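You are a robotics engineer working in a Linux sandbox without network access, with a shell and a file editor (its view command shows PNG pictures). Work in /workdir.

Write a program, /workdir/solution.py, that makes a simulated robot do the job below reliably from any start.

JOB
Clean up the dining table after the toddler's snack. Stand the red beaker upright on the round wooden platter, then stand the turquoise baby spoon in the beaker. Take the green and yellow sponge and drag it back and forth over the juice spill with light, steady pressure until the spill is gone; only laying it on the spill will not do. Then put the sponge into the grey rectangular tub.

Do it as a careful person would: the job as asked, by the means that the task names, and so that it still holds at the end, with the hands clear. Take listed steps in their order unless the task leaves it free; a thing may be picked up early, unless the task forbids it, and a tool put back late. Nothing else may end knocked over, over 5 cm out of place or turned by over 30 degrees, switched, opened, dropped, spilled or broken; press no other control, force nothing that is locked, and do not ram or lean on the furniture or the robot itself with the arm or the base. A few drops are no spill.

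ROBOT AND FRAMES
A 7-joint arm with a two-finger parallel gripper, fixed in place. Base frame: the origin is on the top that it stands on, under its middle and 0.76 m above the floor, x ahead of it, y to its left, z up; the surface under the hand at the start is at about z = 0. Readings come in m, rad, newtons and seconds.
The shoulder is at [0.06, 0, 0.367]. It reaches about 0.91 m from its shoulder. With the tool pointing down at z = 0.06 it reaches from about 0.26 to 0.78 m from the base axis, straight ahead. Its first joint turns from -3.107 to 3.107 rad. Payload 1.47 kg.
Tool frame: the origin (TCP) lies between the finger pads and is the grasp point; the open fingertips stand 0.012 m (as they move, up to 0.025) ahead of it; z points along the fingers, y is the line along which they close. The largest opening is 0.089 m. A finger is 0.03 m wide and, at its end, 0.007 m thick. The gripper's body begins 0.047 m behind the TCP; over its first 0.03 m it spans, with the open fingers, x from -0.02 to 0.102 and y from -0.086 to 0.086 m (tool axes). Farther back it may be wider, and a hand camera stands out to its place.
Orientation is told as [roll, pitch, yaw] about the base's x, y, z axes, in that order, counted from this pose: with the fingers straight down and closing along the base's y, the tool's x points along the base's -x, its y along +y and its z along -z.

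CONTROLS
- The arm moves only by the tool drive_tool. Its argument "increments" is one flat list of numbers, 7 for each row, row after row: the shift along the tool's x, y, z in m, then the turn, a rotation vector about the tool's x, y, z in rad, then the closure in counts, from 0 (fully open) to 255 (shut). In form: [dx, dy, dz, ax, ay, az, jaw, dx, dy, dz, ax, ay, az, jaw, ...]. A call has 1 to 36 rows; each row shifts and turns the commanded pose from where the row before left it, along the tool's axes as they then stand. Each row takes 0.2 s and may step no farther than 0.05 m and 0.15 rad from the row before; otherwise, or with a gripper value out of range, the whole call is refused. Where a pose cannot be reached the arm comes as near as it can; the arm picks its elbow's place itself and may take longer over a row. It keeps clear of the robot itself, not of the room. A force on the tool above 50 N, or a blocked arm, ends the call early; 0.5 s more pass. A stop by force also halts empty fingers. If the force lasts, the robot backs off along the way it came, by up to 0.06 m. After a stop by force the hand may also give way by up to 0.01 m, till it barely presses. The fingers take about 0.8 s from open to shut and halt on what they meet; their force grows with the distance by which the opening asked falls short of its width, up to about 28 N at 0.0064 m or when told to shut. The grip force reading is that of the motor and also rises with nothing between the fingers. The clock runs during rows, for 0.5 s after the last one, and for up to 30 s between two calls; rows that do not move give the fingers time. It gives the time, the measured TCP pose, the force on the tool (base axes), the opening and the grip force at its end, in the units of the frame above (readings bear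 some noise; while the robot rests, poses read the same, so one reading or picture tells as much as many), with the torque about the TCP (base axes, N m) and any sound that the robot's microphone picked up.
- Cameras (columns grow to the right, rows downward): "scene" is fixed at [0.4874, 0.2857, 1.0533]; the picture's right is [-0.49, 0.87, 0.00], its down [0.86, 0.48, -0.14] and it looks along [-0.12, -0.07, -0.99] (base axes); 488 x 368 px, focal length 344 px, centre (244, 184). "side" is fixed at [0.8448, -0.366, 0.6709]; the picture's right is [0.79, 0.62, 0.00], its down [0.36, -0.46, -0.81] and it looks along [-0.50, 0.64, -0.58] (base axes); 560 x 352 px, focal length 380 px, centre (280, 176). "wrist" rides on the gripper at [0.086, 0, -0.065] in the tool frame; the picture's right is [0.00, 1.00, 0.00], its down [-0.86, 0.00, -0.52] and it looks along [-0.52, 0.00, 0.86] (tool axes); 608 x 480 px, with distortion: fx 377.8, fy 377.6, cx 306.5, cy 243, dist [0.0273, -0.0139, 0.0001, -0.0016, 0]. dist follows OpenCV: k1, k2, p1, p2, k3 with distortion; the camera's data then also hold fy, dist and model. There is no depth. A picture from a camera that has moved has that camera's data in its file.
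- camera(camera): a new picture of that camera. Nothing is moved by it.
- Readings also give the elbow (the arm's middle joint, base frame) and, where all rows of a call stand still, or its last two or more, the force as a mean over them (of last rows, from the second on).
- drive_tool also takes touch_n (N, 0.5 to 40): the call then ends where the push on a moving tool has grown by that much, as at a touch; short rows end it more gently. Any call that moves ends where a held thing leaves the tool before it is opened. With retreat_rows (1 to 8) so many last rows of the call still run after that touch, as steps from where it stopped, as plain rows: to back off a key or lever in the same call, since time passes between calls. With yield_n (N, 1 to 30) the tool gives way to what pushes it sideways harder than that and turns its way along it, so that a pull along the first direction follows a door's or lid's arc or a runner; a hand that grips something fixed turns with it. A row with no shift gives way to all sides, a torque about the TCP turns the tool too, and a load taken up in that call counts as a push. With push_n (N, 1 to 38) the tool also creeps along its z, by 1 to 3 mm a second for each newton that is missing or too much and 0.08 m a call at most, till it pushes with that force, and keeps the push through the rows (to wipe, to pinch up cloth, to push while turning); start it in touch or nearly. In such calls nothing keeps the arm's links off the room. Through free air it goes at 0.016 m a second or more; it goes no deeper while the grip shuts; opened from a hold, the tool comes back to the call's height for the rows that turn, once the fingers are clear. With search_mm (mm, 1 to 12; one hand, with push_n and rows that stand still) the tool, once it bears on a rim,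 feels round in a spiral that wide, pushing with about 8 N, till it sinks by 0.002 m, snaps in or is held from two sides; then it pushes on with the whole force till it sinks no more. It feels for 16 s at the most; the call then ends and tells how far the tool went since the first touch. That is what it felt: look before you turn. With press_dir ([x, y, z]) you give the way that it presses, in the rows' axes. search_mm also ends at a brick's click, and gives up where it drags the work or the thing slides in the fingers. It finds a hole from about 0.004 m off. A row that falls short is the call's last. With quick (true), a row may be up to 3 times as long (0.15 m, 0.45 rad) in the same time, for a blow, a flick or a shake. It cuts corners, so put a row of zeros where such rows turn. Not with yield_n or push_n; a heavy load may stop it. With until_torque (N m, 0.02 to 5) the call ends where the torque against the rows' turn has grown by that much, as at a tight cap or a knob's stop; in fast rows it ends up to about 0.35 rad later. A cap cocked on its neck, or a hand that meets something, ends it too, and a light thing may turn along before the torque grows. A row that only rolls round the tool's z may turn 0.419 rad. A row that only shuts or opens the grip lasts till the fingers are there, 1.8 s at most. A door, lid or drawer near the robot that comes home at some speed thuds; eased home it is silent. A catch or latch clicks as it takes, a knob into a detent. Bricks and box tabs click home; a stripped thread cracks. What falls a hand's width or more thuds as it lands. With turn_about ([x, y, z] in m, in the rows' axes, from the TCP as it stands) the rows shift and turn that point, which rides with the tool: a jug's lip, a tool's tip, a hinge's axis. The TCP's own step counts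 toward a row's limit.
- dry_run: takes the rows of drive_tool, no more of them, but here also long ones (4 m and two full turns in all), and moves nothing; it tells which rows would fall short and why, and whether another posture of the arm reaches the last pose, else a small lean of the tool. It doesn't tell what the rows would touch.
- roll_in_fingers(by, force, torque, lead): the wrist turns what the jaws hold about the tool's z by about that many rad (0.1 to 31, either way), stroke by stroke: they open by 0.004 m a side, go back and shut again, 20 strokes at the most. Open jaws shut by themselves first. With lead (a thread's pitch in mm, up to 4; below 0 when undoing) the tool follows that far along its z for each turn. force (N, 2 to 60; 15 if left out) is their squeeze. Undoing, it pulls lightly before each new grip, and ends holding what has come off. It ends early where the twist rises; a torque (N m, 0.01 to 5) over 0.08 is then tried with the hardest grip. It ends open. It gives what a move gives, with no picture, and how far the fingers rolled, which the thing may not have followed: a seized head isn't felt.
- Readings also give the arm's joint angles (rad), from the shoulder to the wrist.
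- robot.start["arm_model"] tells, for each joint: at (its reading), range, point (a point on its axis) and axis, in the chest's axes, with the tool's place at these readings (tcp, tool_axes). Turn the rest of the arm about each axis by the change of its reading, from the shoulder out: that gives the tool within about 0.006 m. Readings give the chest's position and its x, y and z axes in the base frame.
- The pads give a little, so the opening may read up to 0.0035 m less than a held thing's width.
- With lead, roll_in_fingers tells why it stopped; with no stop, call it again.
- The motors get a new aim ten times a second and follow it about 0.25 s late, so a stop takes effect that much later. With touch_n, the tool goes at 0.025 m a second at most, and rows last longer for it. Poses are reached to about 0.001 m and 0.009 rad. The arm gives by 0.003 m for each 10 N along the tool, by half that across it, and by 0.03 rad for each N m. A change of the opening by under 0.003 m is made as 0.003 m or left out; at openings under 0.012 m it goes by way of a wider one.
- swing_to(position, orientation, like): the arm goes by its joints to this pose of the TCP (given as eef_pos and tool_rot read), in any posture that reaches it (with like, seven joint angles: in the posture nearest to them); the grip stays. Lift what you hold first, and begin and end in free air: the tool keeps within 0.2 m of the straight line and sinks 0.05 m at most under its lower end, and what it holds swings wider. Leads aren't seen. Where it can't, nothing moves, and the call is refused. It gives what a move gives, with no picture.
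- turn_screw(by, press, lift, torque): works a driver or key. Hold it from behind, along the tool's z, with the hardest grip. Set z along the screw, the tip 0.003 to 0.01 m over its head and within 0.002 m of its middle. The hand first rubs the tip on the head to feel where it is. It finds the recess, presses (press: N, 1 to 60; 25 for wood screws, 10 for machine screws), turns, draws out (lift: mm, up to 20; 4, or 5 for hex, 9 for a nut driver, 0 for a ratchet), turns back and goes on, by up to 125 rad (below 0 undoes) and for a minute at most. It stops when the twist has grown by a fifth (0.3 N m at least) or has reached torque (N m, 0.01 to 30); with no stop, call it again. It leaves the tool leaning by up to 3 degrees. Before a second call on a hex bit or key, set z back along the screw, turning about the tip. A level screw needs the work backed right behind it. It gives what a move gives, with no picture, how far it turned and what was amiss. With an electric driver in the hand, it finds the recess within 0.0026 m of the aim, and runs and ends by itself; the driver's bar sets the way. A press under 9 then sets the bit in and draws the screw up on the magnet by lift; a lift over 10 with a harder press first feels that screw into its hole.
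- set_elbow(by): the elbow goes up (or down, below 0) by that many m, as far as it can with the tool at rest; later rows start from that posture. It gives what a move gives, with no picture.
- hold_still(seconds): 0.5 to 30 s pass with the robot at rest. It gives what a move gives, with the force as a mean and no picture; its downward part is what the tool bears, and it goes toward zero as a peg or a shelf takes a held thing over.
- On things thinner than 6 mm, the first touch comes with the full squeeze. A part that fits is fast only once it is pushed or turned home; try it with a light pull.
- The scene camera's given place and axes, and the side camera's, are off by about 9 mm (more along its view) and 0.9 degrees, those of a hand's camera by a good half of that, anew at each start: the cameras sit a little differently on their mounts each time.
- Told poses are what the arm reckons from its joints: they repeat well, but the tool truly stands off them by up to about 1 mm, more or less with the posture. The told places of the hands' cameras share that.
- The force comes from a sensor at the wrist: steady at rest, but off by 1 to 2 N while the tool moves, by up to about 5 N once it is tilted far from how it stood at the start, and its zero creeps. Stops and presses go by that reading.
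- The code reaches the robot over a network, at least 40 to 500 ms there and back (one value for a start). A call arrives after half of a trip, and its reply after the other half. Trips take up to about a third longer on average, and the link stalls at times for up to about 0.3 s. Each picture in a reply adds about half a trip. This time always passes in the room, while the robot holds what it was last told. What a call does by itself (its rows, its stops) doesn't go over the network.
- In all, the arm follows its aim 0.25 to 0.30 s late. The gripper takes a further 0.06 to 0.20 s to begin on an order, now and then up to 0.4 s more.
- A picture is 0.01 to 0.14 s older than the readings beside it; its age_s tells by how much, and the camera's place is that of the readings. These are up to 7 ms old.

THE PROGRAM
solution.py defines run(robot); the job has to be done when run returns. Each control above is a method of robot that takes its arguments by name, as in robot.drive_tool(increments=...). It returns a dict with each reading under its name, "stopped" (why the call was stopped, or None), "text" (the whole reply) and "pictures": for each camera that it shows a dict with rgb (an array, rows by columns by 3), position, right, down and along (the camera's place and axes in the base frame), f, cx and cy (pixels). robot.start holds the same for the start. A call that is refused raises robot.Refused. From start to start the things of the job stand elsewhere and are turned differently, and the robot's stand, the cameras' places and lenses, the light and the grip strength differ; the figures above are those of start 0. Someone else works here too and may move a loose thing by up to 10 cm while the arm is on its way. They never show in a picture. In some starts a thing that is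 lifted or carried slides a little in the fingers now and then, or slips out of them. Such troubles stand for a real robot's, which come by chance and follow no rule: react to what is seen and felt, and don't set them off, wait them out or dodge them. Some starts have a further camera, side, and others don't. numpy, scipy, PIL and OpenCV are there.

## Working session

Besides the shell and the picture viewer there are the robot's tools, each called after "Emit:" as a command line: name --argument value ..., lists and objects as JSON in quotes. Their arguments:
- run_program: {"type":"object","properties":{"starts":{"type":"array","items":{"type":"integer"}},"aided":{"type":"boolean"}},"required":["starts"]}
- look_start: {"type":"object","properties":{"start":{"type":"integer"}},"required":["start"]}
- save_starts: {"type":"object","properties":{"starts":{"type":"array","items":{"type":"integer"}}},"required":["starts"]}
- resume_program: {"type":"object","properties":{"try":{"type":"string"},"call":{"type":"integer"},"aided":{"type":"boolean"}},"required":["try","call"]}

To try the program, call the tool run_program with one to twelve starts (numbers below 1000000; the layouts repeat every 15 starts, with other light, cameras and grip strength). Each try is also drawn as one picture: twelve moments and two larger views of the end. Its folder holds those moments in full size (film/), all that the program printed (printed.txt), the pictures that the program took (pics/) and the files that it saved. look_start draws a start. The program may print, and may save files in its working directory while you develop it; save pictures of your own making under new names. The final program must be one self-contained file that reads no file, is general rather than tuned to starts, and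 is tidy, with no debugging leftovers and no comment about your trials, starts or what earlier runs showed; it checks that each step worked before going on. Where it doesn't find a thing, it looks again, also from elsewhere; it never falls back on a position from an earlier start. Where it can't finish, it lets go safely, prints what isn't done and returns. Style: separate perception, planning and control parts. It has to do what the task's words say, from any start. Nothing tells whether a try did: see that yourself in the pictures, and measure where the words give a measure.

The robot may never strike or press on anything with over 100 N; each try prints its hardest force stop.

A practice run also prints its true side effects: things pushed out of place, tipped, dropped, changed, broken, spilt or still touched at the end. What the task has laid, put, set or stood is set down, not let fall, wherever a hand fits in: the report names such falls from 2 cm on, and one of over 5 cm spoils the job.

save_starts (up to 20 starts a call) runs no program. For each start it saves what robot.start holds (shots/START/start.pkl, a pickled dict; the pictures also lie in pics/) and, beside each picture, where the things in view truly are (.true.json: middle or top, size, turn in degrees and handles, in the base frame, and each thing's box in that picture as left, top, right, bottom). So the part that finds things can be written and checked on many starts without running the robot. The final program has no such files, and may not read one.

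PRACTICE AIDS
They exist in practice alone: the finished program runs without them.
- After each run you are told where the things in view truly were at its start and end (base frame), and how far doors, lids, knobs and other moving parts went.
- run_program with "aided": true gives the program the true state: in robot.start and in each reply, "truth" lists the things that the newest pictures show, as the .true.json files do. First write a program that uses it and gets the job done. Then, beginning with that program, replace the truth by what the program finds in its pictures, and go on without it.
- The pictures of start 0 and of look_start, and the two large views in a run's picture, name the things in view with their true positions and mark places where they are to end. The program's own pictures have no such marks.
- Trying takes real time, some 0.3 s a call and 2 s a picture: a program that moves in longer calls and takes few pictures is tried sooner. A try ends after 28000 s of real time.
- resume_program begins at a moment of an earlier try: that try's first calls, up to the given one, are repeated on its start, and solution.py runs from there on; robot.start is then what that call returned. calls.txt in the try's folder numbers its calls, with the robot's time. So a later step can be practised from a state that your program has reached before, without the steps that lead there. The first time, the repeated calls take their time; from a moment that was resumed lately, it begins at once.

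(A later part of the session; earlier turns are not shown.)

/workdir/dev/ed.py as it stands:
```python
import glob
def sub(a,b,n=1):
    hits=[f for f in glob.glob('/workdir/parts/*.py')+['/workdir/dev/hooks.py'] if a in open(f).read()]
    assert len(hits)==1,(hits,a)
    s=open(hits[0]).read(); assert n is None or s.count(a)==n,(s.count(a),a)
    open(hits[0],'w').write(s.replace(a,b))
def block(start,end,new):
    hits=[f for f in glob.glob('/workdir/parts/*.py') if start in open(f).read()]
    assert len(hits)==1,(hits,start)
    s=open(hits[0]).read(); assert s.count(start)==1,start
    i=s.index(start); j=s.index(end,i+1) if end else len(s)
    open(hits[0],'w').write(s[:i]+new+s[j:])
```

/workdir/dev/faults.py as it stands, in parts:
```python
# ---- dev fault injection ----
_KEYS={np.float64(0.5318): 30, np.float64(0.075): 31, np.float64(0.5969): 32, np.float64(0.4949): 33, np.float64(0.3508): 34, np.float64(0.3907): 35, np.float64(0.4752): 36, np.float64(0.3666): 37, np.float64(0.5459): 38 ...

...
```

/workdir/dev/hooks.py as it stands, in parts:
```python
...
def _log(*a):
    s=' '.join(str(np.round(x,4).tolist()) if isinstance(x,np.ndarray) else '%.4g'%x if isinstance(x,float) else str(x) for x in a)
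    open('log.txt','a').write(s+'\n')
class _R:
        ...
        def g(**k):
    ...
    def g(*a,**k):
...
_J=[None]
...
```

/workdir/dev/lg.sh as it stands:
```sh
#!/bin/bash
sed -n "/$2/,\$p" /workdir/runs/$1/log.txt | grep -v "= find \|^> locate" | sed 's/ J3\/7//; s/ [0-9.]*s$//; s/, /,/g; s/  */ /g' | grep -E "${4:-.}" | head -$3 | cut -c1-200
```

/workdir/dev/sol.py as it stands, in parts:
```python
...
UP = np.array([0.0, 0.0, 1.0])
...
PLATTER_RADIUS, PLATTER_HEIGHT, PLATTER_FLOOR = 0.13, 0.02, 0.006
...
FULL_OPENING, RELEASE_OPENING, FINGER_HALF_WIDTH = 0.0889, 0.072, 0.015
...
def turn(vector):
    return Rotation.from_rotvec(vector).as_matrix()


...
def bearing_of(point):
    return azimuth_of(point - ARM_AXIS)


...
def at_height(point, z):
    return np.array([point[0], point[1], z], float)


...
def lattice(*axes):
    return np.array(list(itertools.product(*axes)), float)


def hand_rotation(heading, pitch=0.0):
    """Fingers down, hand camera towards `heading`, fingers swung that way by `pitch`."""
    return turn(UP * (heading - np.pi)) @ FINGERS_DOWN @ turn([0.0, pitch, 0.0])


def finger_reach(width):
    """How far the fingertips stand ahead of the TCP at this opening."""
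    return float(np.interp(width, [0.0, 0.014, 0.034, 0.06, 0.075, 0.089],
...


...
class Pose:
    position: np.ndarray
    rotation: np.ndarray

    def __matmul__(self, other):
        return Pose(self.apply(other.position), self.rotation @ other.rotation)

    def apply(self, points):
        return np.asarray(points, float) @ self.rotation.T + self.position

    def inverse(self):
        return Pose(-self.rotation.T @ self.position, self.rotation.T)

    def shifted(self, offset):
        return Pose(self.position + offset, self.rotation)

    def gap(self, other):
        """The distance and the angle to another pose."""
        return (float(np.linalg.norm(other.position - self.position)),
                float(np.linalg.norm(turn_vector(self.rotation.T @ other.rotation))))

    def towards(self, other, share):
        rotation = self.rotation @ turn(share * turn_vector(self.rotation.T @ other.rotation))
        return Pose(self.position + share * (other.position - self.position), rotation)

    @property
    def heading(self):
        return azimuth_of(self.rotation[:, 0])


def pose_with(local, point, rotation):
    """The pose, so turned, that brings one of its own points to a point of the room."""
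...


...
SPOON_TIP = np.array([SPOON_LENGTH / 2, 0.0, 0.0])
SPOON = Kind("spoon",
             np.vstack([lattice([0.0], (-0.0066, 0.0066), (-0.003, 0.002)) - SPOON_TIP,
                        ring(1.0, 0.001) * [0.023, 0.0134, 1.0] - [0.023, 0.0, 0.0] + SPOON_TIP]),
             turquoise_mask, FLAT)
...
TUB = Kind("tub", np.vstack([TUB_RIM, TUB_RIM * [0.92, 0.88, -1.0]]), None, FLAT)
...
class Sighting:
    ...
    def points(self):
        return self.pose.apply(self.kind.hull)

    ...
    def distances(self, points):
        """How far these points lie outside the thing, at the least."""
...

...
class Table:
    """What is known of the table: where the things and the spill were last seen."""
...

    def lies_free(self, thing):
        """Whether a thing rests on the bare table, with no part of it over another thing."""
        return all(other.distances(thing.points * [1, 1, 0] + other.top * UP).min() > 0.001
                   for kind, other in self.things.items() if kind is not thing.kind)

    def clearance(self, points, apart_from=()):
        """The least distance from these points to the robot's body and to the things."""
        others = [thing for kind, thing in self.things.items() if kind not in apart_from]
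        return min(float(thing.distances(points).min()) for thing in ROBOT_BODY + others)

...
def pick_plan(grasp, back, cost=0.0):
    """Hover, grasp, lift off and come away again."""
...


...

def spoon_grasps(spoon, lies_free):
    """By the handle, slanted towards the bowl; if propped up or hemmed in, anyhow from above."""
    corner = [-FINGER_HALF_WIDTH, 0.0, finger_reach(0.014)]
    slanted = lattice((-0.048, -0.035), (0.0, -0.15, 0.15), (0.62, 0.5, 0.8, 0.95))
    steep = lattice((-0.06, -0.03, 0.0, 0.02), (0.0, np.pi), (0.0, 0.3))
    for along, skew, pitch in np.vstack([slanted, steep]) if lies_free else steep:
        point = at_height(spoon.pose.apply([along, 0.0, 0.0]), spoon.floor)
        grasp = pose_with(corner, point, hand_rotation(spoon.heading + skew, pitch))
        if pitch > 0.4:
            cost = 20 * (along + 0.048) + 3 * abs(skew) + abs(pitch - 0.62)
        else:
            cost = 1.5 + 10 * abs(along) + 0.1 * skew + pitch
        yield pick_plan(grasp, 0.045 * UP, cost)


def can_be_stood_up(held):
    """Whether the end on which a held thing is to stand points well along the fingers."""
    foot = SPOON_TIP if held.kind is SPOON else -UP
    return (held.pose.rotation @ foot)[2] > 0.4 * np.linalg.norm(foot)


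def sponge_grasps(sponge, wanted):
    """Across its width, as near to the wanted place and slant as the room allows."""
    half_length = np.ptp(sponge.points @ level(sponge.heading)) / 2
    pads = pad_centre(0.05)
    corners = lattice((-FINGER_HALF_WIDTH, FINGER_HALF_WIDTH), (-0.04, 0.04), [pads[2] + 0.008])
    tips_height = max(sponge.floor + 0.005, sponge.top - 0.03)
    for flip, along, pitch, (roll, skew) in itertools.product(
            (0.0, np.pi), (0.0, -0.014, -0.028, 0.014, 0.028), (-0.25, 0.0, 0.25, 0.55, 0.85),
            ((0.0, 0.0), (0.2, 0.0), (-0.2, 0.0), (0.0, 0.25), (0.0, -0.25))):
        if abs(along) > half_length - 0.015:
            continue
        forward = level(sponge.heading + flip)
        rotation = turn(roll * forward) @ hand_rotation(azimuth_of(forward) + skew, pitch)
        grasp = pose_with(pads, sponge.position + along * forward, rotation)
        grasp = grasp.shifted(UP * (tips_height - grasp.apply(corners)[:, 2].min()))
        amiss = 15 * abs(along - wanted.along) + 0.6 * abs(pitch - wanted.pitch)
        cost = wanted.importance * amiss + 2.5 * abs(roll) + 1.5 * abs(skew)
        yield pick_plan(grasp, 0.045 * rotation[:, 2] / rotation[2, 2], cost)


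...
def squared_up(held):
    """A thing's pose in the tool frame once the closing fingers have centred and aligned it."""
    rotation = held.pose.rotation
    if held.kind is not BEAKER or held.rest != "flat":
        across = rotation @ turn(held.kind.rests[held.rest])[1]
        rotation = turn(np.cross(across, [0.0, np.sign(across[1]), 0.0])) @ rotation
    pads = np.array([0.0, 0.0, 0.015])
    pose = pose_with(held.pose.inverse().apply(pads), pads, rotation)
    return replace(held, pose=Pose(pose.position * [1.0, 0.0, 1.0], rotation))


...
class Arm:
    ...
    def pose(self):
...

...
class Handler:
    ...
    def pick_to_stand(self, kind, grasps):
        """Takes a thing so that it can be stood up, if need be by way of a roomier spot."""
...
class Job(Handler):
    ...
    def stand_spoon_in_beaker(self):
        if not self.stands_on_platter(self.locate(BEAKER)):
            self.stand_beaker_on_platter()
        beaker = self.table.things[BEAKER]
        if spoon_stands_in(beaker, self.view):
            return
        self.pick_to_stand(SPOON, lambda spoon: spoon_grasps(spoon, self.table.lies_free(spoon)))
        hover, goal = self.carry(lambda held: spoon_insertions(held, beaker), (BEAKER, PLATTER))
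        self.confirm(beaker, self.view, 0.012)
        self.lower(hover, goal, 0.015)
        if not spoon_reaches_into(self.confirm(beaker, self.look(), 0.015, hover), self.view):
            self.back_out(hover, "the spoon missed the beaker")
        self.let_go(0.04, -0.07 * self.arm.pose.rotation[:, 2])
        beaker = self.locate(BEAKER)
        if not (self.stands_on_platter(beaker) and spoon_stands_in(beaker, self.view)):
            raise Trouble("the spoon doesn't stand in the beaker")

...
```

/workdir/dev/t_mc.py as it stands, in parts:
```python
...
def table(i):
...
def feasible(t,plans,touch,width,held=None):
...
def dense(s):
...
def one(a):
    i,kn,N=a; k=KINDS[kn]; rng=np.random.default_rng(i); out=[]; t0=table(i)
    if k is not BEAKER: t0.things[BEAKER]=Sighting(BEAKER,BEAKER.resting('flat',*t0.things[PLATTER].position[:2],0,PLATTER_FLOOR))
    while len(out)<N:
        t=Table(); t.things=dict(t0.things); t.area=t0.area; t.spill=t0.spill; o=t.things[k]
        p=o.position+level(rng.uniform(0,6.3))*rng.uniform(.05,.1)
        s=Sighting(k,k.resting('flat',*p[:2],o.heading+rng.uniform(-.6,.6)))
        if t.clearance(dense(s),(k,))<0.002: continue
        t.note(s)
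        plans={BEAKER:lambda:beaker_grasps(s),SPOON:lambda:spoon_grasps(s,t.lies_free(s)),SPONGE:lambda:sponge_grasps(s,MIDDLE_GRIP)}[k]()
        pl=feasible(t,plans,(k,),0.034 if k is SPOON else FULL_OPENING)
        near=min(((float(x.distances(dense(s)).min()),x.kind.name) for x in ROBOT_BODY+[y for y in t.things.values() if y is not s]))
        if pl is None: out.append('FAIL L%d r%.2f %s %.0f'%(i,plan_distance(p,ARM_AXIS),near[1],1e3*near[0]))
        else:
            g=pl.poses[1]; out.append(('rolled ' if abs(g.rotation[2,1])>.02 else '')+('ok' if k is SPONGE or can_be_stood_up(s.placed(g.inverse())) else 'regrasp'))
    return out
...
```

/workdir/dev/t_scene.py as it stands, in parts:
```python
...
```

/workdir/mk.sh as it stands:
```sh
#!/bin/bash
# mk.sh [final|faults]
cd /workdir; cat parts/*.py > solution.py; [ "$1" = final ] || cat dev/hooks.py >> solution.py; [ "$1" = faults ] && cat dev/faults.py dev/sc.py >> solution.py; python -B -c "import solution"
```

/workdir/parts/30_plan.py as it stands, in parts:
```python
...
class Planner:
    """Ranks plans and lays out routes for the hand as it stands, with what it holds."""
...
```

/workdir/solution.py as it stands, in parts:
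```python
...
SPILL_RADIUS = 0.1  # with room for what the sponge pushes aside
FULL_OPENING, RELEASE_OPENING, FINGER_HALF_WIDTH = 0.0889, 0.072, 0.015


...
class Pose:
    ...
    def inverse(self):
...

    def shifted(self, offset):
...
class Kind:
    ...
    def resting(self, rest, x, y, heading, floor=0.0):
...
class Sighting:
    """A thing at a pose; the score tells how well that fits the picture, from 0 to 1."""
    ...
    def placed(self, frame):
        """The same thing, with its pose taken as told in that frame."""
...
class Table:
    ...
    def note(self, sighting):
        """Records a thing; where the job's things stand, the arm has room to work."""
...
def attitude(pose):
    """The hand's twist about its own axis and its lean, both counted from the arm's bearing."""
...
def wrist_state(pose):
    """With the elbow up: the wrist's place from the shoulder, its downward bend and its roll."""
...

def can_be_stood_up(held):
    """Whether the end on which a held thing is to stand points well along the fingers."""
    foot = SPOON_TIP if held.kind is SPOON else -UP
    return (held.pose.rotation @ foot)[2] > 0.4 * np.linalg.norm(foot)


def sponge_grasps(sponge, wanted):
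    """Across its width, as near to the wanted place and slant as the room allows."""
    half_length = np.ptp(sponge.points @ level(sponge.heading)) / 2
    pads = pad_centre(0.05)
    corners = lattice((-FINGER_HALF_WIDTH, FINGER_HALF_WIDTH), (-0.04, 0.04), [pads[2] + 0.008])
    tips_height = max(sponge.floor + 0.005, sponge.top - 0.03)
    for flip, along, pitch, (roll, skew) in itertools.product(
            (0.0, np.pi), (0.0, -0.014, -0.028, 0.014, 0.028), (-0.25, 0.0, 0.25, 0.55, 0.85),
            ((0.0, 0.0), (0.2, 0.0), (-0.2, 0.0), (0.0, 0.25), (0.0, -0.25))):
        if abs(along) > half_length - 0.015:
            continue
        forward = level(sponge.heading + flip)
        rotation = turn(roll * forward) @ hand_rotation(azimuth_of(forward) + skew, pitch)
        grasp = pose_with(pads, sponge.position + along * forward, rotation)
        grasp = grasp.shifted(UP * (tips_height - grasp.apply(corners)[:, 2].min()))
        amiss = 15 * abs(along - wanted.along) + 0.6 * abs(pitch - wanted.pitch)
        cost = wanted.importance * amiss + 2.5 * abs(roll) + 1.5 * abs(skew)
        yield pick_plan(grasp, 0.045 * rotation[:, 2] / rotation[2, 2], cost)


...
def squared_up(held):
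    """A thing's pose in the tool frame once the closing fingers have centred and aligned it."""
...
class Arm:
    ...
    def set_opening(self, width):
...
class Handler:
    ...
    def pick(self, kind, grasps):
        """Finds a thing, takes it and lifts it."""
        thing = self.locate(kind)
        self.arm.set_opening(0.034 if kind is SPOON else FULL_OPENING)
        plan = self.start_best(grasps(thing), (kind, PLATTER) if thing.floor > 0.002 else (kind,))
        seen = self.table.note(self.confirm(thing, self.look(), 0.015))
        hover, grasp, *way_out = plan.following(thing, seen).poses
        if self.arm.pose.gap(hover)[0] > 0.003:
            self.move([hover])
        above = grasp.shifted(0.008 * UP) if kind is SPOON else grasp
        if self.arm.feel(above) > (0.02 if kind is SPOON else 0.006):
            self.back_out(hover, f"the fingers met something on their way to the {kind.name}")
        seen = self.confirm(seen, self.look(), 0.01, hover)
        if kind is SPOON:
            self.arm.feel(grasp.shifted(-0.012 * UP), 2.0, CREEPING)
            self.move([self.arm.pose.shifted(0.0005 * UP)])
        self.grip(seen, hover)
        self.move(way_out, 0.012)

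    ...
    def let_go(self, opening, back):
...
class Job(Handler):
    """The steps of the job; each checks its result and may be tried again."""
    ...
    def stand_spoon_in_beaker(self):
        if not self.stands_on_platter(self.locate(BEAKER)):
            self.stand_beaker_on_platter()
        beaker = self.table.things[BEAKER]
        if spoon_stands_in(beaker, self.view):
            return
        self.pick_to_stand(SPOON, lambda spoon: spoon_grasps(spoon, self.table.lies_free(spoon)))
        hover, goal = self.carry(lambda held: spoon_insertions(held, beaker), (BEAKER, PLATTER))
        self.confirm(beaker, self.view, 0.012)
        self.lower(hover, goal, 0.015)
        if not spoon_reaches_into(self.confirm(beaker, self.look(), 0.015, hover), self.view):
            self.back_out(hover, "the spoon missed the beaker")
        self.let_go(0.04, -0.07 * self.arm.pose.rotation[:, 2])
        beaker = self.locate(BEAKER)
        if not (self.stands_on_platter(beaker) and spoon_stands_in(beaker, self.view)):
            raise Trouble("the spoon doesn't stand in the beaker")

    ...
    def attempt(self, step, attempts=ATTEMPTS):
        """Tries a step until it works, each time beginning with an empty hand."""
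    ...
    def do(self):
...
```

View /workdir/view/a.png

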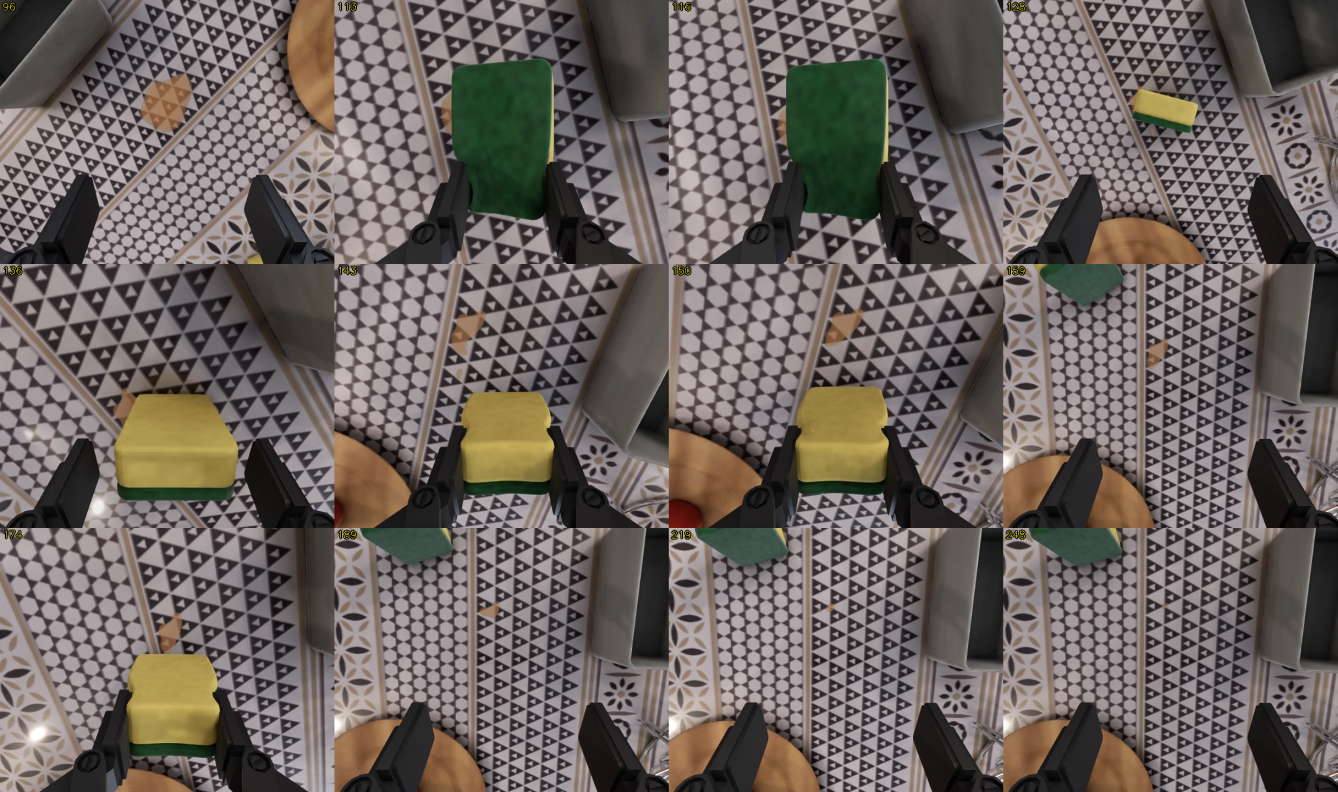

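```bash
cd /workdir/dev && cat > e.py <<'EOF'
from ed import *
block('def spoon_grasps(spoon, lies_free):','def can_be_stood_up','''def spoon_grasps(spoon, table):
    """By the handle, slanted towards the bowl. If propped up or hemmed in, anywhere, and even
    so far askew that the closing fingers swing it round into the open."""
    corner = [-FINGER_HALF_WIDTH, 0.0, finger_reach(0.014)]

    def plan(along, skew, pitch, cost):
        point = at_height(spoon.pose.apply([along, 0.0, 0.0]), spoon.floor)
        grasp = pose_with(corner, point, hand_rotation(spoon.heading + skew, pitch))
        return pick_plan(grasp, 0.045 * UP, cost)

    def can_swing(along, skew):
        pivot = [along, 0.0, 0.0]
        swung = spoon.pose @ pose_with(pivot, pivot, turn(UP * skew))
        return table.clearance(swung.apply(np.linspace(-SPOON_TIP, SPOON_TIP)), (SPOON,)) > 0.01

    if table.lies_free(spoon):
        for along, skew, pitch in lattice((-0.048, -0.035), (0.0, -0.15, 0.15),
                                          (0.62, 0.5, 0.8, 0.95)):
            yield plan(along, skew, pitch, 20 * (along + 0.048) + 3 * abs(skew) + abs(pitch - 0.62))
    for along, skew in lattice((-0.06, -0.03, 0.0, 0.02, 0.05), (0.0, -0.35, 0.35, -0.65, 0.65)):
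        if skew == 0.0 or (along <= 0.0 and can_swing(along, skew)):
            for flip, pitch in lattice((0.0, np.pi), (0.3, 0.6) if skew else (0.0, 0.3, 0.6)):
                cost = 1.5 + 10 * abs(along) + 2 * abs(skew) + 0.1 * flip + pitch
                yield plan(along, flip + skew, pitch, cost)


''')
sub('''        self.pick_to_stand(SPOON, lambda spoon: spoon_grasps(spoon, self.table.lies_free(spoon)))
''','''        self.pick_to_stand(SPOON, lambda spoon: spoon_grasps(spoon, self.table))
''')
sub('''        rotation = turn(np.cross(across, [0.0, np.sign(across[1]), 0.0])) @ rotation
''','''        aligning, _ = Rotation.align_vectors([0.0, np.sign(across[1]), 0.0], across)
        rotation = aligning.as_matrix() @ rotation
''')
EOF
python e.py; sed -i 's/spoon_grasps(s,t.lies_free(s))/spoon_grasps(s,t)/' t_mc.py; python -c "
import scipy;print(scipy.__version__)
from scipy.spatial.transform import Rotation as R
import numpy as np
for a in ([0,1.,0],[0.6,0.8,0],[0,-1.,0]): print(R.align_vectors([0,np.sign(a[1]),0],a)[0].as_rotvec())"; time python t_mc.py 60 spoon
```

```text
1.16.1
[0. 0. 0.]
[0.         0.         0.64350111]
[0. 0. 0.]
spoon Counter({'ok': 785, 'regrasp': 107, 'FAIL': 8}) ['L2 r0.71 tub 12', 'L2 r0.77 tub 18', 'L2 r0.75 tub 9', 'L2 r0.73 tub 13', 'L4 r0.72 tub 6', 'L4 r0.70 tub 24', 'L7 r0.77 tub 4', 'L7 r0.73 tub 2']
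real	1m20.598s
user	2m21.079s
sys	0m0.633s
```

```bash
cd /workdir/dev && cat > e.py <<'EOF'
from ed import *
sub('''    if table.lies_free(spoon):
        for along, skew, pitch''','''    lies_free = table.lies_free(spoon)
    if lies_free:
        for along, skew, pitch''')
sub('''            for flip, pitch in lattice((0.0, np.pi), (0.3, 0.6) if skew else (0.0, 0.3, 0.6)):
''','''            pitches = [0.0] * (not skew) + [0.3] + [0.6] * lies_free
            for flip, pitch in lattice((0.0, np.pi), pitches):
''')
block('def can_be_stood_up','def sponge_grasps','''def can_be_stood_up(held):
    """Whether the end on which a held thing is to stand sticks out well along the fingers."""
    if held.kind is SPOON:
        return held.pose.rotation[2, 0] > 0.4 and np.linalg.norm(held.pose.apply(SPOON_TIP)) > 0.11
    return held.pose.rotation[2, 2] < -0.4


''')
EOF
python e.py; cat > /tmp/t.py <<'EOF'
import sys; sys.path.insert(0,'/workdir/dev')
from t_mc import *
t=table(4); s=t.things[SPOON]
print(sorted({(round(p.cost,2),round(float(np.linalg.norm((p.poses[1].inverse()@s.pose).apply(SPOON_TIP))),3),bool(can_be_stood_up(squared_up(s.placed(p.poses[1].inverse()))))) for p in spoon_grasps(s,t) if p.cost<0.7},key=lambda x:x[0]).__repr__().replace('np.float64',''))
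s=t.note(Sighting(SPOON,SPOON.resting('flat',.752,-.207,np.radians(74))))
p=feasible(t,spoon_grasps(s,t),(SPOON,),0.034); g=p.poses[1]; print(p.cost,np.degrees(g.heading),g.position*1e3,attitude(g),np.linalg.norm(wrist_state(g)[0]))
EOF
python /tmp/t.py
cat > faults2.py <<'EOF'


# ---- dev: forced fallback spoon grasps ----
_F={30:(-0.06,0.65,0,0.6),31:(-0.03,-0.65,1,0.6),32:(0.0,0.65,1,0.3),33:(-0.03,0.35,0,0.3),34:(0.05,0,0,0.3),35:(0.05,0,1,0.6),36:(0.0,-0.65,0,0.6),38:(-0.06,0.65,1,0.6),39:(0.02,0,1,0.6),20:(0.05,0,0,0.6)}
_run0=run
def run(robot):
    global spoon_grasps
    n=_KEYS.get(round(robot.start['pictures']['scene']['position'][0],4))
    job=_J[0]=Job(_R(robot))
    try:
        if n not in _F: return job.do()
        along,skew,flip,pitch=_F[n]; g=spoon_grasps; armed=[1]
        def forced(spoon,table):
            if armed:
                armed.pop(); _log('FAULT',_F[n])
                return [pick_plan(pose_with([-FINGER_HALF_WIDTH,0,finger_reach(.014)],at_height(spoon.pose.apply([along,0,0]),0),hand_rotation(spoon.heading+flip*np.pi+s,pitch)),0.045*UP) for s in (skew,-skew)]
            return g(spoon,table)
        spoon_grasps=forced
        print([job.attempt(s,4) for s in [job.survey_table,job.stand_beaker_on_platter,job.stand_spoon_in_beaker,job.go_to_middle]])
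    except Exception: _log(_tb.format_exc()); raise
EOF
cd ..; ./mk.sh faults; cat dev/faults2.py >> solution.py; python -B -c "import solution"
```

```text
[((0.0), 0.128, True), ((0.12), 0.125, True), ((0.18), 0.133, True), ((0.26), 0.116, True), ((0.33), 0.137, True), ((0.38), 0.112, True), ((0.44), 0.12, True), ((0.45), 0.128, True), ((0.57), 0.125, True), ((0.59), 0.124, True), ((0.63), 0.133, True)]Traceback (most recent call last):
  File "/tmp/t.py", line 6, in <module>
    p=feasible(t,spoon_grasps(s,t),(SPOON,),0.034); g=p.poses[1]; print(p.cost,np.degrees(g.heading),g.position*1e3,attitude(g),np.linalg.norm(wrist_state(g)[0]))
                                                      ^^^^^^^
AttributeError: 'NoneType' object has no attribute 'poses'
```

```bash
cd /workdir/dev && sed -i 's/SPOON_TIP)) > 0.11/SPOON_TIP)) > 0.1/' ../parts/30_plan.py; cat > /tmp/t.py <<'EOF'
import sys; sys.path.insert(0,'/workdir/dev')
from t_mc import *
t=table(4)
s=t.note(Sighting(SPOON,SPOON.resting('flat',.752,-.207,np.radians(74))))
print(t.lies_free(s),t.things[TUB].distances(dense(s)).min())
pl=Planner(t,Pose(at_height(t.middle,.3),hand_rotation(bearing_of(t.middle))),0,.034,None)
for along in (-.03,0,.02,.05,.065):
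  for sk in (0,.35,-.35,.65,-.65):
    o=[]
    for fl in (0,np.pi):
      for pitch in (0,.3,.6):
        g=pose_with([-.015,0,.0254],at_height(s.pose.apply([along,0,0]),0),hand_rotation(s.heading+sk+fl,pitch))
        o.append('%3.0f/%3.0f'%(1e3*t.clearance(g.apply(pl.hand),(SPOON,)),1e3*np.linalg.norm(wrist_state(g)[0])))
    print('%5.2f %5.2f'%(along,sk),*o)
EOF
python /tmp/t.py
```

```text
False 0.006512411416764861
-0.03  0.00  -9/654 -23/661 -34/681 -26/655 -14/655  -5/666
-0.03  0.35   4/648 -10/683 -30/726 -17/660  -9/634  -4/624
-0.03 -0.35 -18/659 -23/640 -28/636 -20/650 -18/676 -10/713
-0.03  0.65  10/645  -9/699 -30/760 -17/664  -5/619  -2/595
-0.03 -0.65 -18/663 -19/624 -20/604 -18/646 -15/693 -19/749
 0.00  0.00  10/653  -6/658 -17/674  -9/654   6/656  11/671
 0.00  0.35  10/648  -6/679 -30/720  -8/659  11/636  15/628
 0.00 -0.35   1/658 -14/637 -20/630 -15/648  -7/678  10/717
 0.00  0.65  10/644  -6/696 -29/755  -8/662  16/620  21/598
 0.00 -0.65  -8/662  -8/621  -8/600  -8/644 -10/695   2/753
 0.02  0.00  11/654   1/656  -9/671  -8/653  16/658  27/675
 0.02  0.35  10/649  -6/678 -27/717  -8/658  16/637  31/631
 0.02 -0.35  17/659  -0/636 -15/627  -5/648  12/680  24/721
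 0.02  0.65  20/645  -3/694 -21/752  -8/662  16/622  31/600
 0.02 -0.65   7/663  -5/620  -3/597  -4/644   3/696  21/756
 0.05  0.00  34/655  13/655  -2/666  -7/654  19/662  43/682
 0.05  0.35  36/650  15/676  -9/712  -8/659  16/641  46/637
 0.05 -0.35  37/660  17/634   5/624  17/649  35/683  46/727
 0.05  0.65  35/646  11/693  -9/749  -8/663  16/625  43/605
 0.05 -0.65  33/664  17/619  14/595  14/645  30/699  50/761
 0.07  0.00  45/657  18/654   5/664  -0/654  27/664  50/685
 0.07  0.35  50/652  21/676   2/711  -8/659  27/643  50/640
 0.07 -0.35  47/662  31/634  13/622  32/649  42/685  50/731
 0.07  0.65  46/647  18/693  -4/747  -8/663  26/627  50/608
 0.07 -0.65  48/665  30/619  22/594  28/646  44/701  61/764
```

```bash
cd /workdir/dev && cat > e.py <<'EOF'
from ed import *
block('    def lies_free(self, thing):','    def clearance','''    def lies_free(self, thing):
        """Whether a flat thing rests on the bare table, with no part of it on another thing."""
        return self.clearance(thing.points * [1, 1, 0] + PLATTER_HEIGHT * UP, (thing.kind,)) > 0.001

''')
sub('''    @property
    def top(self):
        return float(self.points[:, 2].max())

''','')
sub('sponge.top - 0.03','sponge.points[:, 2].max() - 0.03')
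sub('(along <= 0.0 and can_swing','(along < 0.03 and can_swing')
EOF
python e.py; cat > /tmp/t.py <<'EOF'
import sys; sys.path.insert(0,'/workdir/dev')
from t_mc import *
t=table(4)
s=t.note(Sighting(SPOON,SPOON.resting('flat',.752,-.207,np.radians(74))))
p=feasible(t,spoon_grasps(s,t),(SPOON,),0.034); g=p.poses[1]; print(p.cost,np.degrees(g.heading),g.position*1e3,attitude(g),np.linalg.norm(wrist_state(g)[0]))
for r,n in [('015_start37',30),('015_start39',22),('015_start36',21)]:
    v=lw(r,n); t=Table(); t.things=v.things; print(r,t.lies_free(v.things[SPOON]),end='; ')
EOF
python /tmp/t.py;  python t_mc.py 60 spoon
```

```text
spoon Counter({'ok': 783, 'regrasp': 111, 'FAIL': 6}) ['L2 r0.71 tub 12', 'L2 r0.75 tub 9', 'L2 r0.73 tub 13', 'L4 r0.72 tub 6', 'L4 r0.70 tub 24', 'L7 r0.73 tub 2']Traceback (most recent call last):
  File "/tmp/t.py", line 5, in <module>
    p=feasible(t,spoon_grasps(s,t),(SPOON,),0.034); g=p.poses[1]; print(p.cost,np.degrees(g.heading),g.position*1e3,attitude(g),np.linalg.norm(wrist_state(g)[0]))
                                                      ^^^^^^^
AttributeError: 'NoneType' object has no attribute 'poses'
```

```bash
cd /workdir/dev && cat > e.py <<'EOF'
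from ed import *
sub('(along < 0.03 and can_swing(along, skew))','can_swing(along, skew)')
sub('self.arm.set_opening(0.034 if kind is SPOON','self.arm.set_opening(SPOON_OPENING if kind is SPOON')
sub('self.let_go(0.04, -0.07','self.let_go(SPOON_OPENING, -0.07')
sub('shifted(0.0005 * UP)','shifted(0.001 * UP)')
sub('''FULL_OPENING, RELEASE_OPENING, FINGER_HALF_WIDTH = 0.0889, 0.072, 0.015
''','''FULL_OPENING, SPONGE_OPENING, SPOON_OPENING = 0.0889, 0.072, 0.04
FINGER_HALF_WIDTH = 0.015
''')
EOF
python e.py; sed -i 's/RELEASE_OPENING/SPONGE_OPENING/' ../parts/*.py; sed -i 's/0\.034/0.04/' t_mc.py /tmp/t.py; python /tmp/t.py;  python t_mc.py 60 spoon; sed -i 's/34:(0.05,0,0,0.3)/34:(0.05,0.35,0,0.3)/; s/20:(0.05,0,0,0.6)/20:(0.05,0.65,0,0.6)/' faults2.py; cd ..; ./mk.sh faults; cat dev/faults2.py >> solution.py; python -B -c "import solution"
```

```text
3.6890337034270573 53.94647717042119 [ 769.8 -153.4   28.7] (1.1544150147110974, array([ 0.3, -0.1,  0. ])) 0.6342720735223488
015_start37 False; 015_start39 True; 015_start36 False; spoon Counter({'ok': 777, 'regrasp': 121, 'FAIL': 2}) ['L2 r0.75 tub 9', 'L4 r0.72 tub 6']
```

Emit:
run_program --starts '[109,105,30,31,32,33,34,35,36,38,39,20]' --aided true

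```text
start 109: the program ran to its end; ended at 239 s after 162 calls; force stops 0; side effects: none; picture: runs/018_start109/film.png
truly, at the start (base frame, m): red beaker middle [0.589, -0.042, 0.043], turned 49.0 degrees; wooden platter middle [0.327, -0.344, 0.01], turned 49.0 degrees; baby spoon middle [0.696, -0.148, 0.003], turned 49.0 degrees; sponge middle [0.357, 0.047, 0.016]; sink caddy middle [0.765, -0.327, 0.045], turned 49.0 degrees
truly, at the end (base frame, m): red beaker middle [0.322, -0.338, 0.048], turned -9.0 degrees; wooden platter middle [0.327, -0.344, 0.01], turned 49.0 degrees; baby spoon middle [0.307, -0.343, 0.073], turned 16.0 degrees; sponge middle [0.75, -0.349, 0.02]; sink caddy middle [0.765, -0.327, 0.045], turned 49.0 degrees
stand beaker on platter: the beaker slipped out of the fingers
The job is done.

start 105: the program ran to its end; ended at 278 s after 170 calls; force stops 0; side effects: none; picture: runs/018_start105/film.png
truly, at the start (base frame, m): red beaker middle [0.235, 0.365, 0.043], turned 134.0 degrees; wooden platter middle [0.51, 0.075, 0.01], turned 134.0 degrees; baby spoon middle [0.35, 0.461, 0.003], turned 134.0 degrees; sponge middle [0.192, 0.194, 0.016]; sink caddy middle [0.535, 0.513, 0.045], turned 134.0 degrees
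truly, at the end (base frame, m): red beaker middle [0.51, 0.079, 0.048], turned 80.0 degrees; wooden platter middle [0.51, 0.075, 0.01], turned 134.0 degrees; baby spoon middle [0.51, 0.063, 0.073], turned 88.0 degrees; sponge middle [0.511, 0.53, 0.02]; sink caddy middle [0.535, 0.513, 0.045], turned 134.0 degrees
wipe up spill: the sponge slipped out of the fingers
solution.py:1642: UserWarning: Gimbal lock detected. Setting third angle to zero since it is not possible to uniquely determine all angles.
  if not enter or r is not None: _log(' =',name,_d(r),'%.1fs'%(_tm.process_time()-t))
solution.py:1386: UserWarning: Gimbal lock detected. Setting third angle to zero since it is not possible to uniquely determine all angles.
  thing = self.locate(kind)
solution.py:1372: UserWarning: Gimbal lock detected. Setting third angle to zero since it is not possible to uniquely determine all angles.
  seen = follow(thing, view)
The job is done.

start 30: the program ran to its end; ended at 189 s after 105 calls; force stops 0; side effects: none; picture: runs/018_start30/film.png
truly, at the start (base frame, m): red beaker middle [0.235, 0.365, 0.043], turned 134.0 degrees; wooden platter middle [0.51, 0.075, 0.01], turned 134.0 degrees; baby spoon middle [0.35, 0.461, 0.003], turned 134.0 degrees; sponge middle [0.192, 0.194, 0.016]; sink caddy middle [0.535, 0.513, 0.045], turned 134.0 degrees
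truly, at the end (base frame, m): red beaker middle [0.51, 0.073, 0.048], turned 62.0 degrees; wooden platter middle [0.51, 0.075, 0.01], turned 134.0 degrees; baby spoon middle [0.516, 0.058, 0.073], turned 106.0 degrees; sponge middle [0.192, 0.194, 0.016]; sink caddy middle [0.535, 0.513, 0.045], turned 134.0 degrees
stand beaker on platter: the beaker is not where it was
stand spoon in beaker: the fingers missed the spoon
[True, True, True, True]

start 31: the program ran to its end; ended at 153 s after 93 calls; force stops 0; side effects: none; picture: runs/018_start31/film.png
truly, at the start (base frame, m): red beaker middle [0.133, 0.361, 0.043], turned 137.0 degrees; wooden platter middle [0.427, 0.09, 0.01], turned 137.0 degrees; baby spoon middle [0.242, 0.465, 0.003], turned 137.0 degrees; sponge middle [0.233, 0.198, 0.016]; sink caddy middle [0.424, 0.529, 0.045], turned 137.0 degrees; wire fruit stand middle [0.717, 0.455, 0.216], turned -171.0 degrees; bunch of bananas middle [0.735, 0.492, 0.24], turned 134.0 degrees
truly, at the end (base frame, m): red beaker middle [0.427, 0.09, 0.048], turned 65.0 degrees; wooden platter middle [0.427, 0.09, 0.01], turned 137.0 degrees; baby spoon middle [0.432, 0.075, 0.073], turned 106.0 degrees; sponge middle [0.233, 0.198, 0.016]; sink caddy middle [0.424, 0.529, 0.045], turned 137.0 degrees; bunch of bananas middle [0.735, 0.492, 0.24], turned 134.0 degrees; wire fruit stand middle [0.717, 0.455, 0.216], turned -171.0 degrees
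stand spoon in beaker: the fingers missed the spoon
[True, True, True, True]

start 32: the program ran to its end; ended at 190 s after 129 calls; force stops 0; side effects: none; picture: runs/018_start32/film.png
truly, at the start (base frame, m): red beaker middle [0.467, 0.394, 0.043], turned 86.0 degrees; wooden platter middle [0.439, -0.005, 0.01], turned 86.0 degrees; baby spoon middle [0.616, 0.374, 0.003], turned 86.0 degrees; sponge middle [0.263, 0.278, 0.016]; sink caddy middle [0.779, 0.273, 0.045], turned 86.0 degrees
truly, at the end (base frame, m): red beaker middle [0.438, -0.005, 0.048], turned 45.0 degrees; wooden platter middle [0.439, -0.005, 0.01], turned 86.0 degrees; baby spoon middle [0.43, -0.019, 0.073], turned 60.0 degrees; sponge middle [0.263, 0.278, 0.016]; sink caddy middle [0.779, 0.273, 0.045], turned 86.0 degrees
stand beaker on platter: the beaker is not where it was
stand spoon in beaker: the fingers missed the spoon
stand spoon in beaker: the spoon slipped out of the fingers
[True, True, True, True]

start 33: the program ran to its end; ended at 154 s after 93 calls; force stops 0; side effects: none; picture: runs/018_start33/film.png
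truly, at the start (base frame, m): red beaker middle [0.473, -0.316, 0.043], turned 7.0 degrees; wooden platter middle [0.076, -0.365, 0.01], turned 7.0 degrees; baby spoon middle [0.481, -0.466, 0.003], turned 7.0 degrees; sponge middle [0.344, -0.084, 0.016]; sink caddy middle [0.412, -0.646, 0.045], turned 7.0 degrees
truly, at the end (base frame, m): red beaker middle [0.081, -0.364, 0.048], turned -38.0 degrees; wooden platter middle [0.076, -0.365, 0.01], turned 7.0 degrees; baby spoon middle [0.065, -0.361, 0.073], turned -12.0 degrees; sponge middle [0.344, -0.084, 0.016]; sink caddy middle [0.412, -0.646, 0.045], turned 7.0 degrees
stand spoon in beaker: the fingers missed the spoon
[True, True, True, True]

start 34: the program ran to its end; ended at 188 s after 95 calls; force stops 0; side effects: none; picture: runs/018_start34/film.png
truly, at the start (base frame, m): red beaker middle [0.589, -0.042, 0.043], turned 49.0 degrees; wooden platter middle [0.327, -0.344, 0.01], turned 49.0 degrees; baby spoon middle [0.696, -0.148, 0.003], turned 49.0 degrees; sponge middle [0.357, 0.047, 0.016]; sink caddy middle [0.765, -0.327, 0.045], turned 49.0 degrees
truly, at the end (base frame, m): red beaker middle [0.329, -0.341, 0.048], turned -2.0 degrees; wooden platter middle [0.327, -0.344, 0.01], turned 49.0 degrees; baby spoon middle [0.322, -0.355, 0.073], turned 59.0 degrees; sponge middle [0.357, 0.047, 0.016]; sink caddy middle [0.765, -0.327, 0.045], turned 49.0 degrees
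[True, True, True, True]

start 35: the program ran to its end; ended at 157 s after 95 calls; force stops 0; side effects: none; picture: runs/018_start35/film.png
truly, at the start (base frame, m): red beaker middle [0.165, 0.402, 0.043], turned 138.0 degrees; wooden platter middle [0.464, 0.137, 0.01], turned 138.0 degrees; baby spoon middle [0.272, 0.508, 0.003], turned 138.0 degrees; sponge middle [0.201, 0.169, 0.016]; sink caddy middle [0.452, 0.575, 0.045], turned 138.0 degrees
truly, at the end (base frame, m): red beaker middle [0.46, 0.138, 0.048], turned 90.0 degrees; wooden platter middle [0.464, 0.137, 0.01], turned 138.0 degrees; baby spoon middle [0.457, 0.122, 0.073], turned 78.0 degrees; sponge middle [0.201, 0.169, 0.016]; sink caddy middle [0.452, 0.575, 0.045], turned 138.0 degrees
[True, True, True, True]

start 36: the program ran to its end; ended at 182 s after 112 calls; force stops 0; side effects: none; picture: runs/018_start36/film.png
truly, at the start (base frame, m): red beaker middle [0.354, 0.011, 0.043], turned 90.0 degrees; wooden platter middle [0.353, -0.389, 0.01], turned 90.0 degrees; baby spoon middle [0.504, 0.001, 0.003], turned 90.0 degrees; sponge middle [0.158, -0.136, 0.016]; sink caddy middle [0.673, -0.089, 0.045], turned 90.0 degrees; striped baby top middle [0.536, 0.41, 0.191], its own corners [[0.654, 0.456, 0.028], [0.42, 0.461, 0.041], [0.509, 0.383, 0.225], [0.52, 0.374, 0.23]], 40% lying open
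truly, at the end (base frame, m): red beaker middle [0.352, -0.389, 0.048], turned 31.0 degrees; wooden platter middle [0.353, -0.389, 0.01], turned 90.0 degrees; baby spoon middle [0.343, -0.403, 0.073], turned 60.0 degrees; sponge middle [0.158, -0.136, 0.016]; sink caddy middle [0.673, -0.089, 0.045], turned 90.0 degrees; bunch of bananas middle [0.856, -0.344, 0.24], turned 86.0 degrees
stand spoon in beaker: the fingers missed the spoon
stand spoon in beaker: the spoon is not where it was
[True, True, True, True]

start 38: the program ran to its end; ended at 149 s after 91 calls; force stops 0; side effects: none; picture: runs/018_start38/film.png
truly, at the start (base frame, m): red beaker middle [0.342, 0.464, 0.043], turned 92.0 degrees; wooden platter middle [0.355, 0.064, 0.01], turned 92.0 degrees; baby spoon middle [0.492, 0.459, 0.003], turned 92.0 degrees; sponge middle [0.148, 0.403, 0.016]; sink caddy middle [0.665, 0.374, 0.045], turned 92.0 degrees
truly, at the end (base frame, m): red beaker middle [0.354, 0.066, 0.048], turned 45.0 degrees; wooden platter middle [0.355, 0.064, 0.01], turned 92.0 degrees; baby spoon middle [0.349, 0.051, 0.073], turned 73.0 degrees; sponge middle [0.148, 0.403, 0.016]; sink caddy middle [0.665, 0.374, 0.045], turned 92.0 degrees
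stand spoon in beaker: the fingers missed the spoon
[True, True, True, True]

start 39: the program ran to its end; ended at 163 s after 96 calls; force stops 0; side effects: none; picture: runs/018_start39/film.png
truly, at the start (base frame, m): red beaker middle [0.402, 0.115, 0.043], turned 92.0 degrees; wooden platter middle [0.418, -0.285, 0.01], turned 92.0 degrees; baby spoon middle [0.552, 0.111, 0.003], turned 92.0 degrees; sponge middle [0.22, -0.059, 0.016]; sink caddy middle [0.726, 0.028, 0.045], turned 92.0 degrees
truly, at the end (base frame, m): red beaker middle [0.41, -0.285, 0.048], turned 41.0 degrees; wooden platter middle [0.418, -0.285, 0.01], turned 92.0 degrees; baby spoon middle [0.397, -0.294, 0.073], turned 32.0 degrees; sponge middle [0.22, -0.059, 0.016]; sink caddy middle [0.726, 0.028, 0.045], turned 92.0 degrees
[True, True, True, True]

start 20: the program ran to its end; ended at 137 s after 93 calls; force stops 0; side effects: none; picture: runs/018_start20/film.png
truly, at the start (base frame, m): red beaker middle [0.165, 0.402, 0.043], turned 138.0 degrees; wooden platter middle [0.464, 0.137, 0.01], turned 138.0 degrees; baby spoon middle [0.272, 0.508, 0.003], turned 138.0 degrees; sponge middle [0.201, 0.169, 0.016]; sink caddy middle [0.452, 0.575, 0.045], turned 138.0 degrees; bunch of bananas middle [0.763, 0.544, 0.24], turned 135.0 degrees; wire fruit stand middle [0.746, 0.508, 0.216], turned -170.0 degrees; used kitchen roll middle [0.777, 0.573, 0.249], turned -26.0 degrees
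truly, at the end (base frame, m): red beaker middle [0.463, 0.139, 0.048], turned 81.0 degrees; wooden platter middle [0.464, 0.137, 0.01], turned 138.0 degrees; baby spoon middle [0.471, 0.125, 0.073], turned 122.0 degrees; sponge middle [0.201, 0.169, 0.016]; sink caddy middle [0.452, 0.575, 0.045], turned 138.0 degrees
[True, True, True, True]
```

```bash
cd /workdir; for s in 30 31 32 33 38; do echo == $s; grep -B6 -m1 "^! pick the fingers missed" runs/018_start$s/log.txt | head -4 | sed 's/ J3\/7//; s/ [0-9.]*s$//; s/, /,/g; s/  */ /g' | cut -c1-120; grep "= locate <spoon" runs/018_start$s/log.txt | cut -c22-70 | head -2| tr '\n' ' '; echo; done; dev/lg.sh 018_start105 '> pick sponge' 32
```

```text
== 30
 70 drive 2 t 127.3 [0.392,0.4188,0.0317] F [-0.2,-0.4,5.0] w 0 21.9 0.1 0.4 1.1 -2.5 
 = squared_up <spoon flat [0.0362,0.0,0.0595] rv[180,-34,0] s0.95>
 71 PIC 21
 = follow_in_hand None
 [0.3493, 0.4614, 0.003] rv[0, 0, 133] s0.95> 0.1  [0.3444, 0.459, 0.003] rv[0, 0, 145] s0.96> 0.1s 
== 31
 58 drive 2 t 96.1 [0.2629,0.4479,0.0321] F [-0.1,0.4,4.6] w 0 16.9 0.2 -1.3 0.7 2.5 
 = squared_up <spoon flat [-0.0383,0.0,0.0091] rv[-180,34,-180] s0.74>
 59 PIC 17
 = follow_in_hand <spoon flat [-0.0383,0.0,0.0091] rv[-180,34,-180] s0.74>
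 [0.2411, 0.4651, 0.003] rv[0, 0, 137] s0.94> 0.1  [0.2385, 0.466, 0.003] rv[0, 0, 153] s0.95> 0.2s 
== 32
 70 drive 2 t 100.5 [0.621,0.3692,0.0306] F [0.0,0.0,3.4] w 0 22 -0.2 -0.1 0.9 1.8 
 = squared_up <spoon flat [-0.0122,0.0,0.0251] rv[180,17,180] s0.86>
 71 PIC 21
 = follow_in_hand None
 [0.6152, 0.3744, 0.003] rv[0, 0, 86] s0.97> 0.1s  [0.6127, 0.373, 0.003] rv[0, 0, 90] s0.95> 0.2s 
== 33
 58 drive 2 t 94 [0.4573,-0.4666,0.0306] F [-0.5,0.5,3.9] w 0 22.4 0.5 -0.2 0.6 -1.4 
 = squared_up <spoon flat [0.0154,0.0,0.0336] rv[180,-17,0] s0.95>
 59 PIC 17
 = follow_in_hand None
 [0.4817, -0.4658, 0.003] rv[0, 0, 7] s0.97> 0.1s  [0.488, -0.4767, 0.003] rv[0, 0, 18] s0.96> 0.1s 
== 38
 56 drive 2 t 89.2 [0.4927,0.4023,0.0316] F [1.1,-2.4,3.3] w 0 22.8 -0.4 -0.2 0.8 2.1 
 = squared_up <spoon flat [-0.0627,0.0,-0.0083] rv[180,34,180] s0.79>
 57 PIC 17
 = follow_in_hand <spoon flat [-0.0627,0.0,-0.0083] rv[180,34,180] s0.79>
 [0.4908, 0.4603, 0.003] rv[0, 0, 92] s0.96> 0.1s  [0.4819, 0.4637, 0.003] rv[0, 0, 107] s0.96> 0.1 
> pick sponge
 80 drive 26 t 124.6 [0.2499,0.1718,0.2025] F [0.2,1.3,-0.5] w 0.0885 0.1 -0.8 -0.0 1.0 -2.3 
 = start_best <plan c0.10 [0.252,0.171,0.203] tw2.18 lean[0.33,0.23]>
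 81 PIC 23
 = locate <sponge flat [0.1922,0.1941,0.016] rv[0,0,113] s0.98>
 83 drive 12 t 128.3 [0.2281,0.1399,0.0848] F [-0.3,1.2,-0.1] w 0.0885 0 -1.9 0.6 0.5 -2.2 
 = start_best <plan c1.62 [0.209,0.162,0.04] tw1.22 lean[0.58,0.01]>
 84 PIC 24
 = follow <sponge flat [0.1929,0.1941,0.016] rv[0,0,114] s0.98>
 85 drive 11 touch_n=3.0 t 131.3 [0.2092,0.1623,0.0394] F [-0.4,0.9,0.0] w 0.0885 0.2 -2.2 0.5 0.2 -2.2 
 86 PIC 25
 = follow <sponge flat [0.192,0.1941,0.016] rv[0,0,113] s0.97>
 87 drive 2 t 133.3 [0.2091,0.1623,0.0401] F [0.7,0.4,2.4] w 0.0467 4.2 -2.2 0.5 0.2 -2.2 
 = squared_up <sponge flat [0.0182,-0.0,0.0394] rv[180,-31,0] s0.97>
 88 PIC 26
 = follow_in_hand <sponge flat [0.0182,-0.0,0.0394] rv[180,-31,0] s0.93>
 89 drive 6 t 135.2 [0.2294,0.1406,0.0842] F [-0.6,1.2,-0.4] w 0.0465 2.9 -1.9 0.6 0.5 -2.2 
 91 drive 20 t 140 [0.4921,0.3262,0.0794] F [-0.5,0.8,-0.2] w 0.0465 3.3 -2.4 -0.1 0.6 -1.7 
 = start_best <plan c0.11 [0.492,0.327,0.04] tw1.45 lean[0.54,-0.07]>
 92 PIC 27 true in hand [0.0165,-0.0018,0.0454] tilt None
 = follow_in_hand <sponge flat [0.0166,0.0,0.045] rv[180,-39,0] s0.92>
 94 drive 4 t 141.8 [0.4938,0.3253,0.0811] F [-0.7,0.9,-0.1] w 0.0465 2.9 -2.3 -0.0 0.7 -1.8 
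 = start_best <plan c0.09 [0.493,0.326,0.041] tw1.45 lean[0.67,-0.08]>
 95 PIC 28 true in hand [0.0178,-0.0016,0.0453] tilt None
 = follow_in_hand <sponge flat [0.017,0.0,0.0448] rv[180,-39,0] s0.93>
 96 drive 4 touch_n=3.0 t 143.4 [0.4927,0.3266,0.0652] F [-0.8,0.7,-0.3] w 0.0465 2.2 -2.3 -0.1 0.6 -1.8 
 97 drive 25 touch_n=2.0 t 146.5 [0.4935,0.3254,0.0447] F [-0.5,1.2,1.0] w 0.0465 3.4 -2.3 -0.1 0.6 -1.8 stopped in row 13: TOUCH
 98 drive 36 push_n=4.0 t 151 [0.4872,0.3347,0.0364] F [-0.4,0.4,0.1] w 0.0455 0.1 -2.3 -0.1 0.6 -1.8 stopped in row 20: the held thing left the tool
 99 drive 2 t 152.1 [0.4859,0.3361,0.077] F [-0.5,1.1,-0.2] w 0.0455 0.1 -2.3 -0.1 0.6 -1.7 
 100 hold_ 0 t 153.7 [0.486,0.3361,0.0767] F [-0.6,1.1,-0.2] w 0.0455 0.1 -2.3 -0.1 0.6 -1.7 
! wipe_up_spill the sponge slipped out of the fingers
> wipe_up_spill
```

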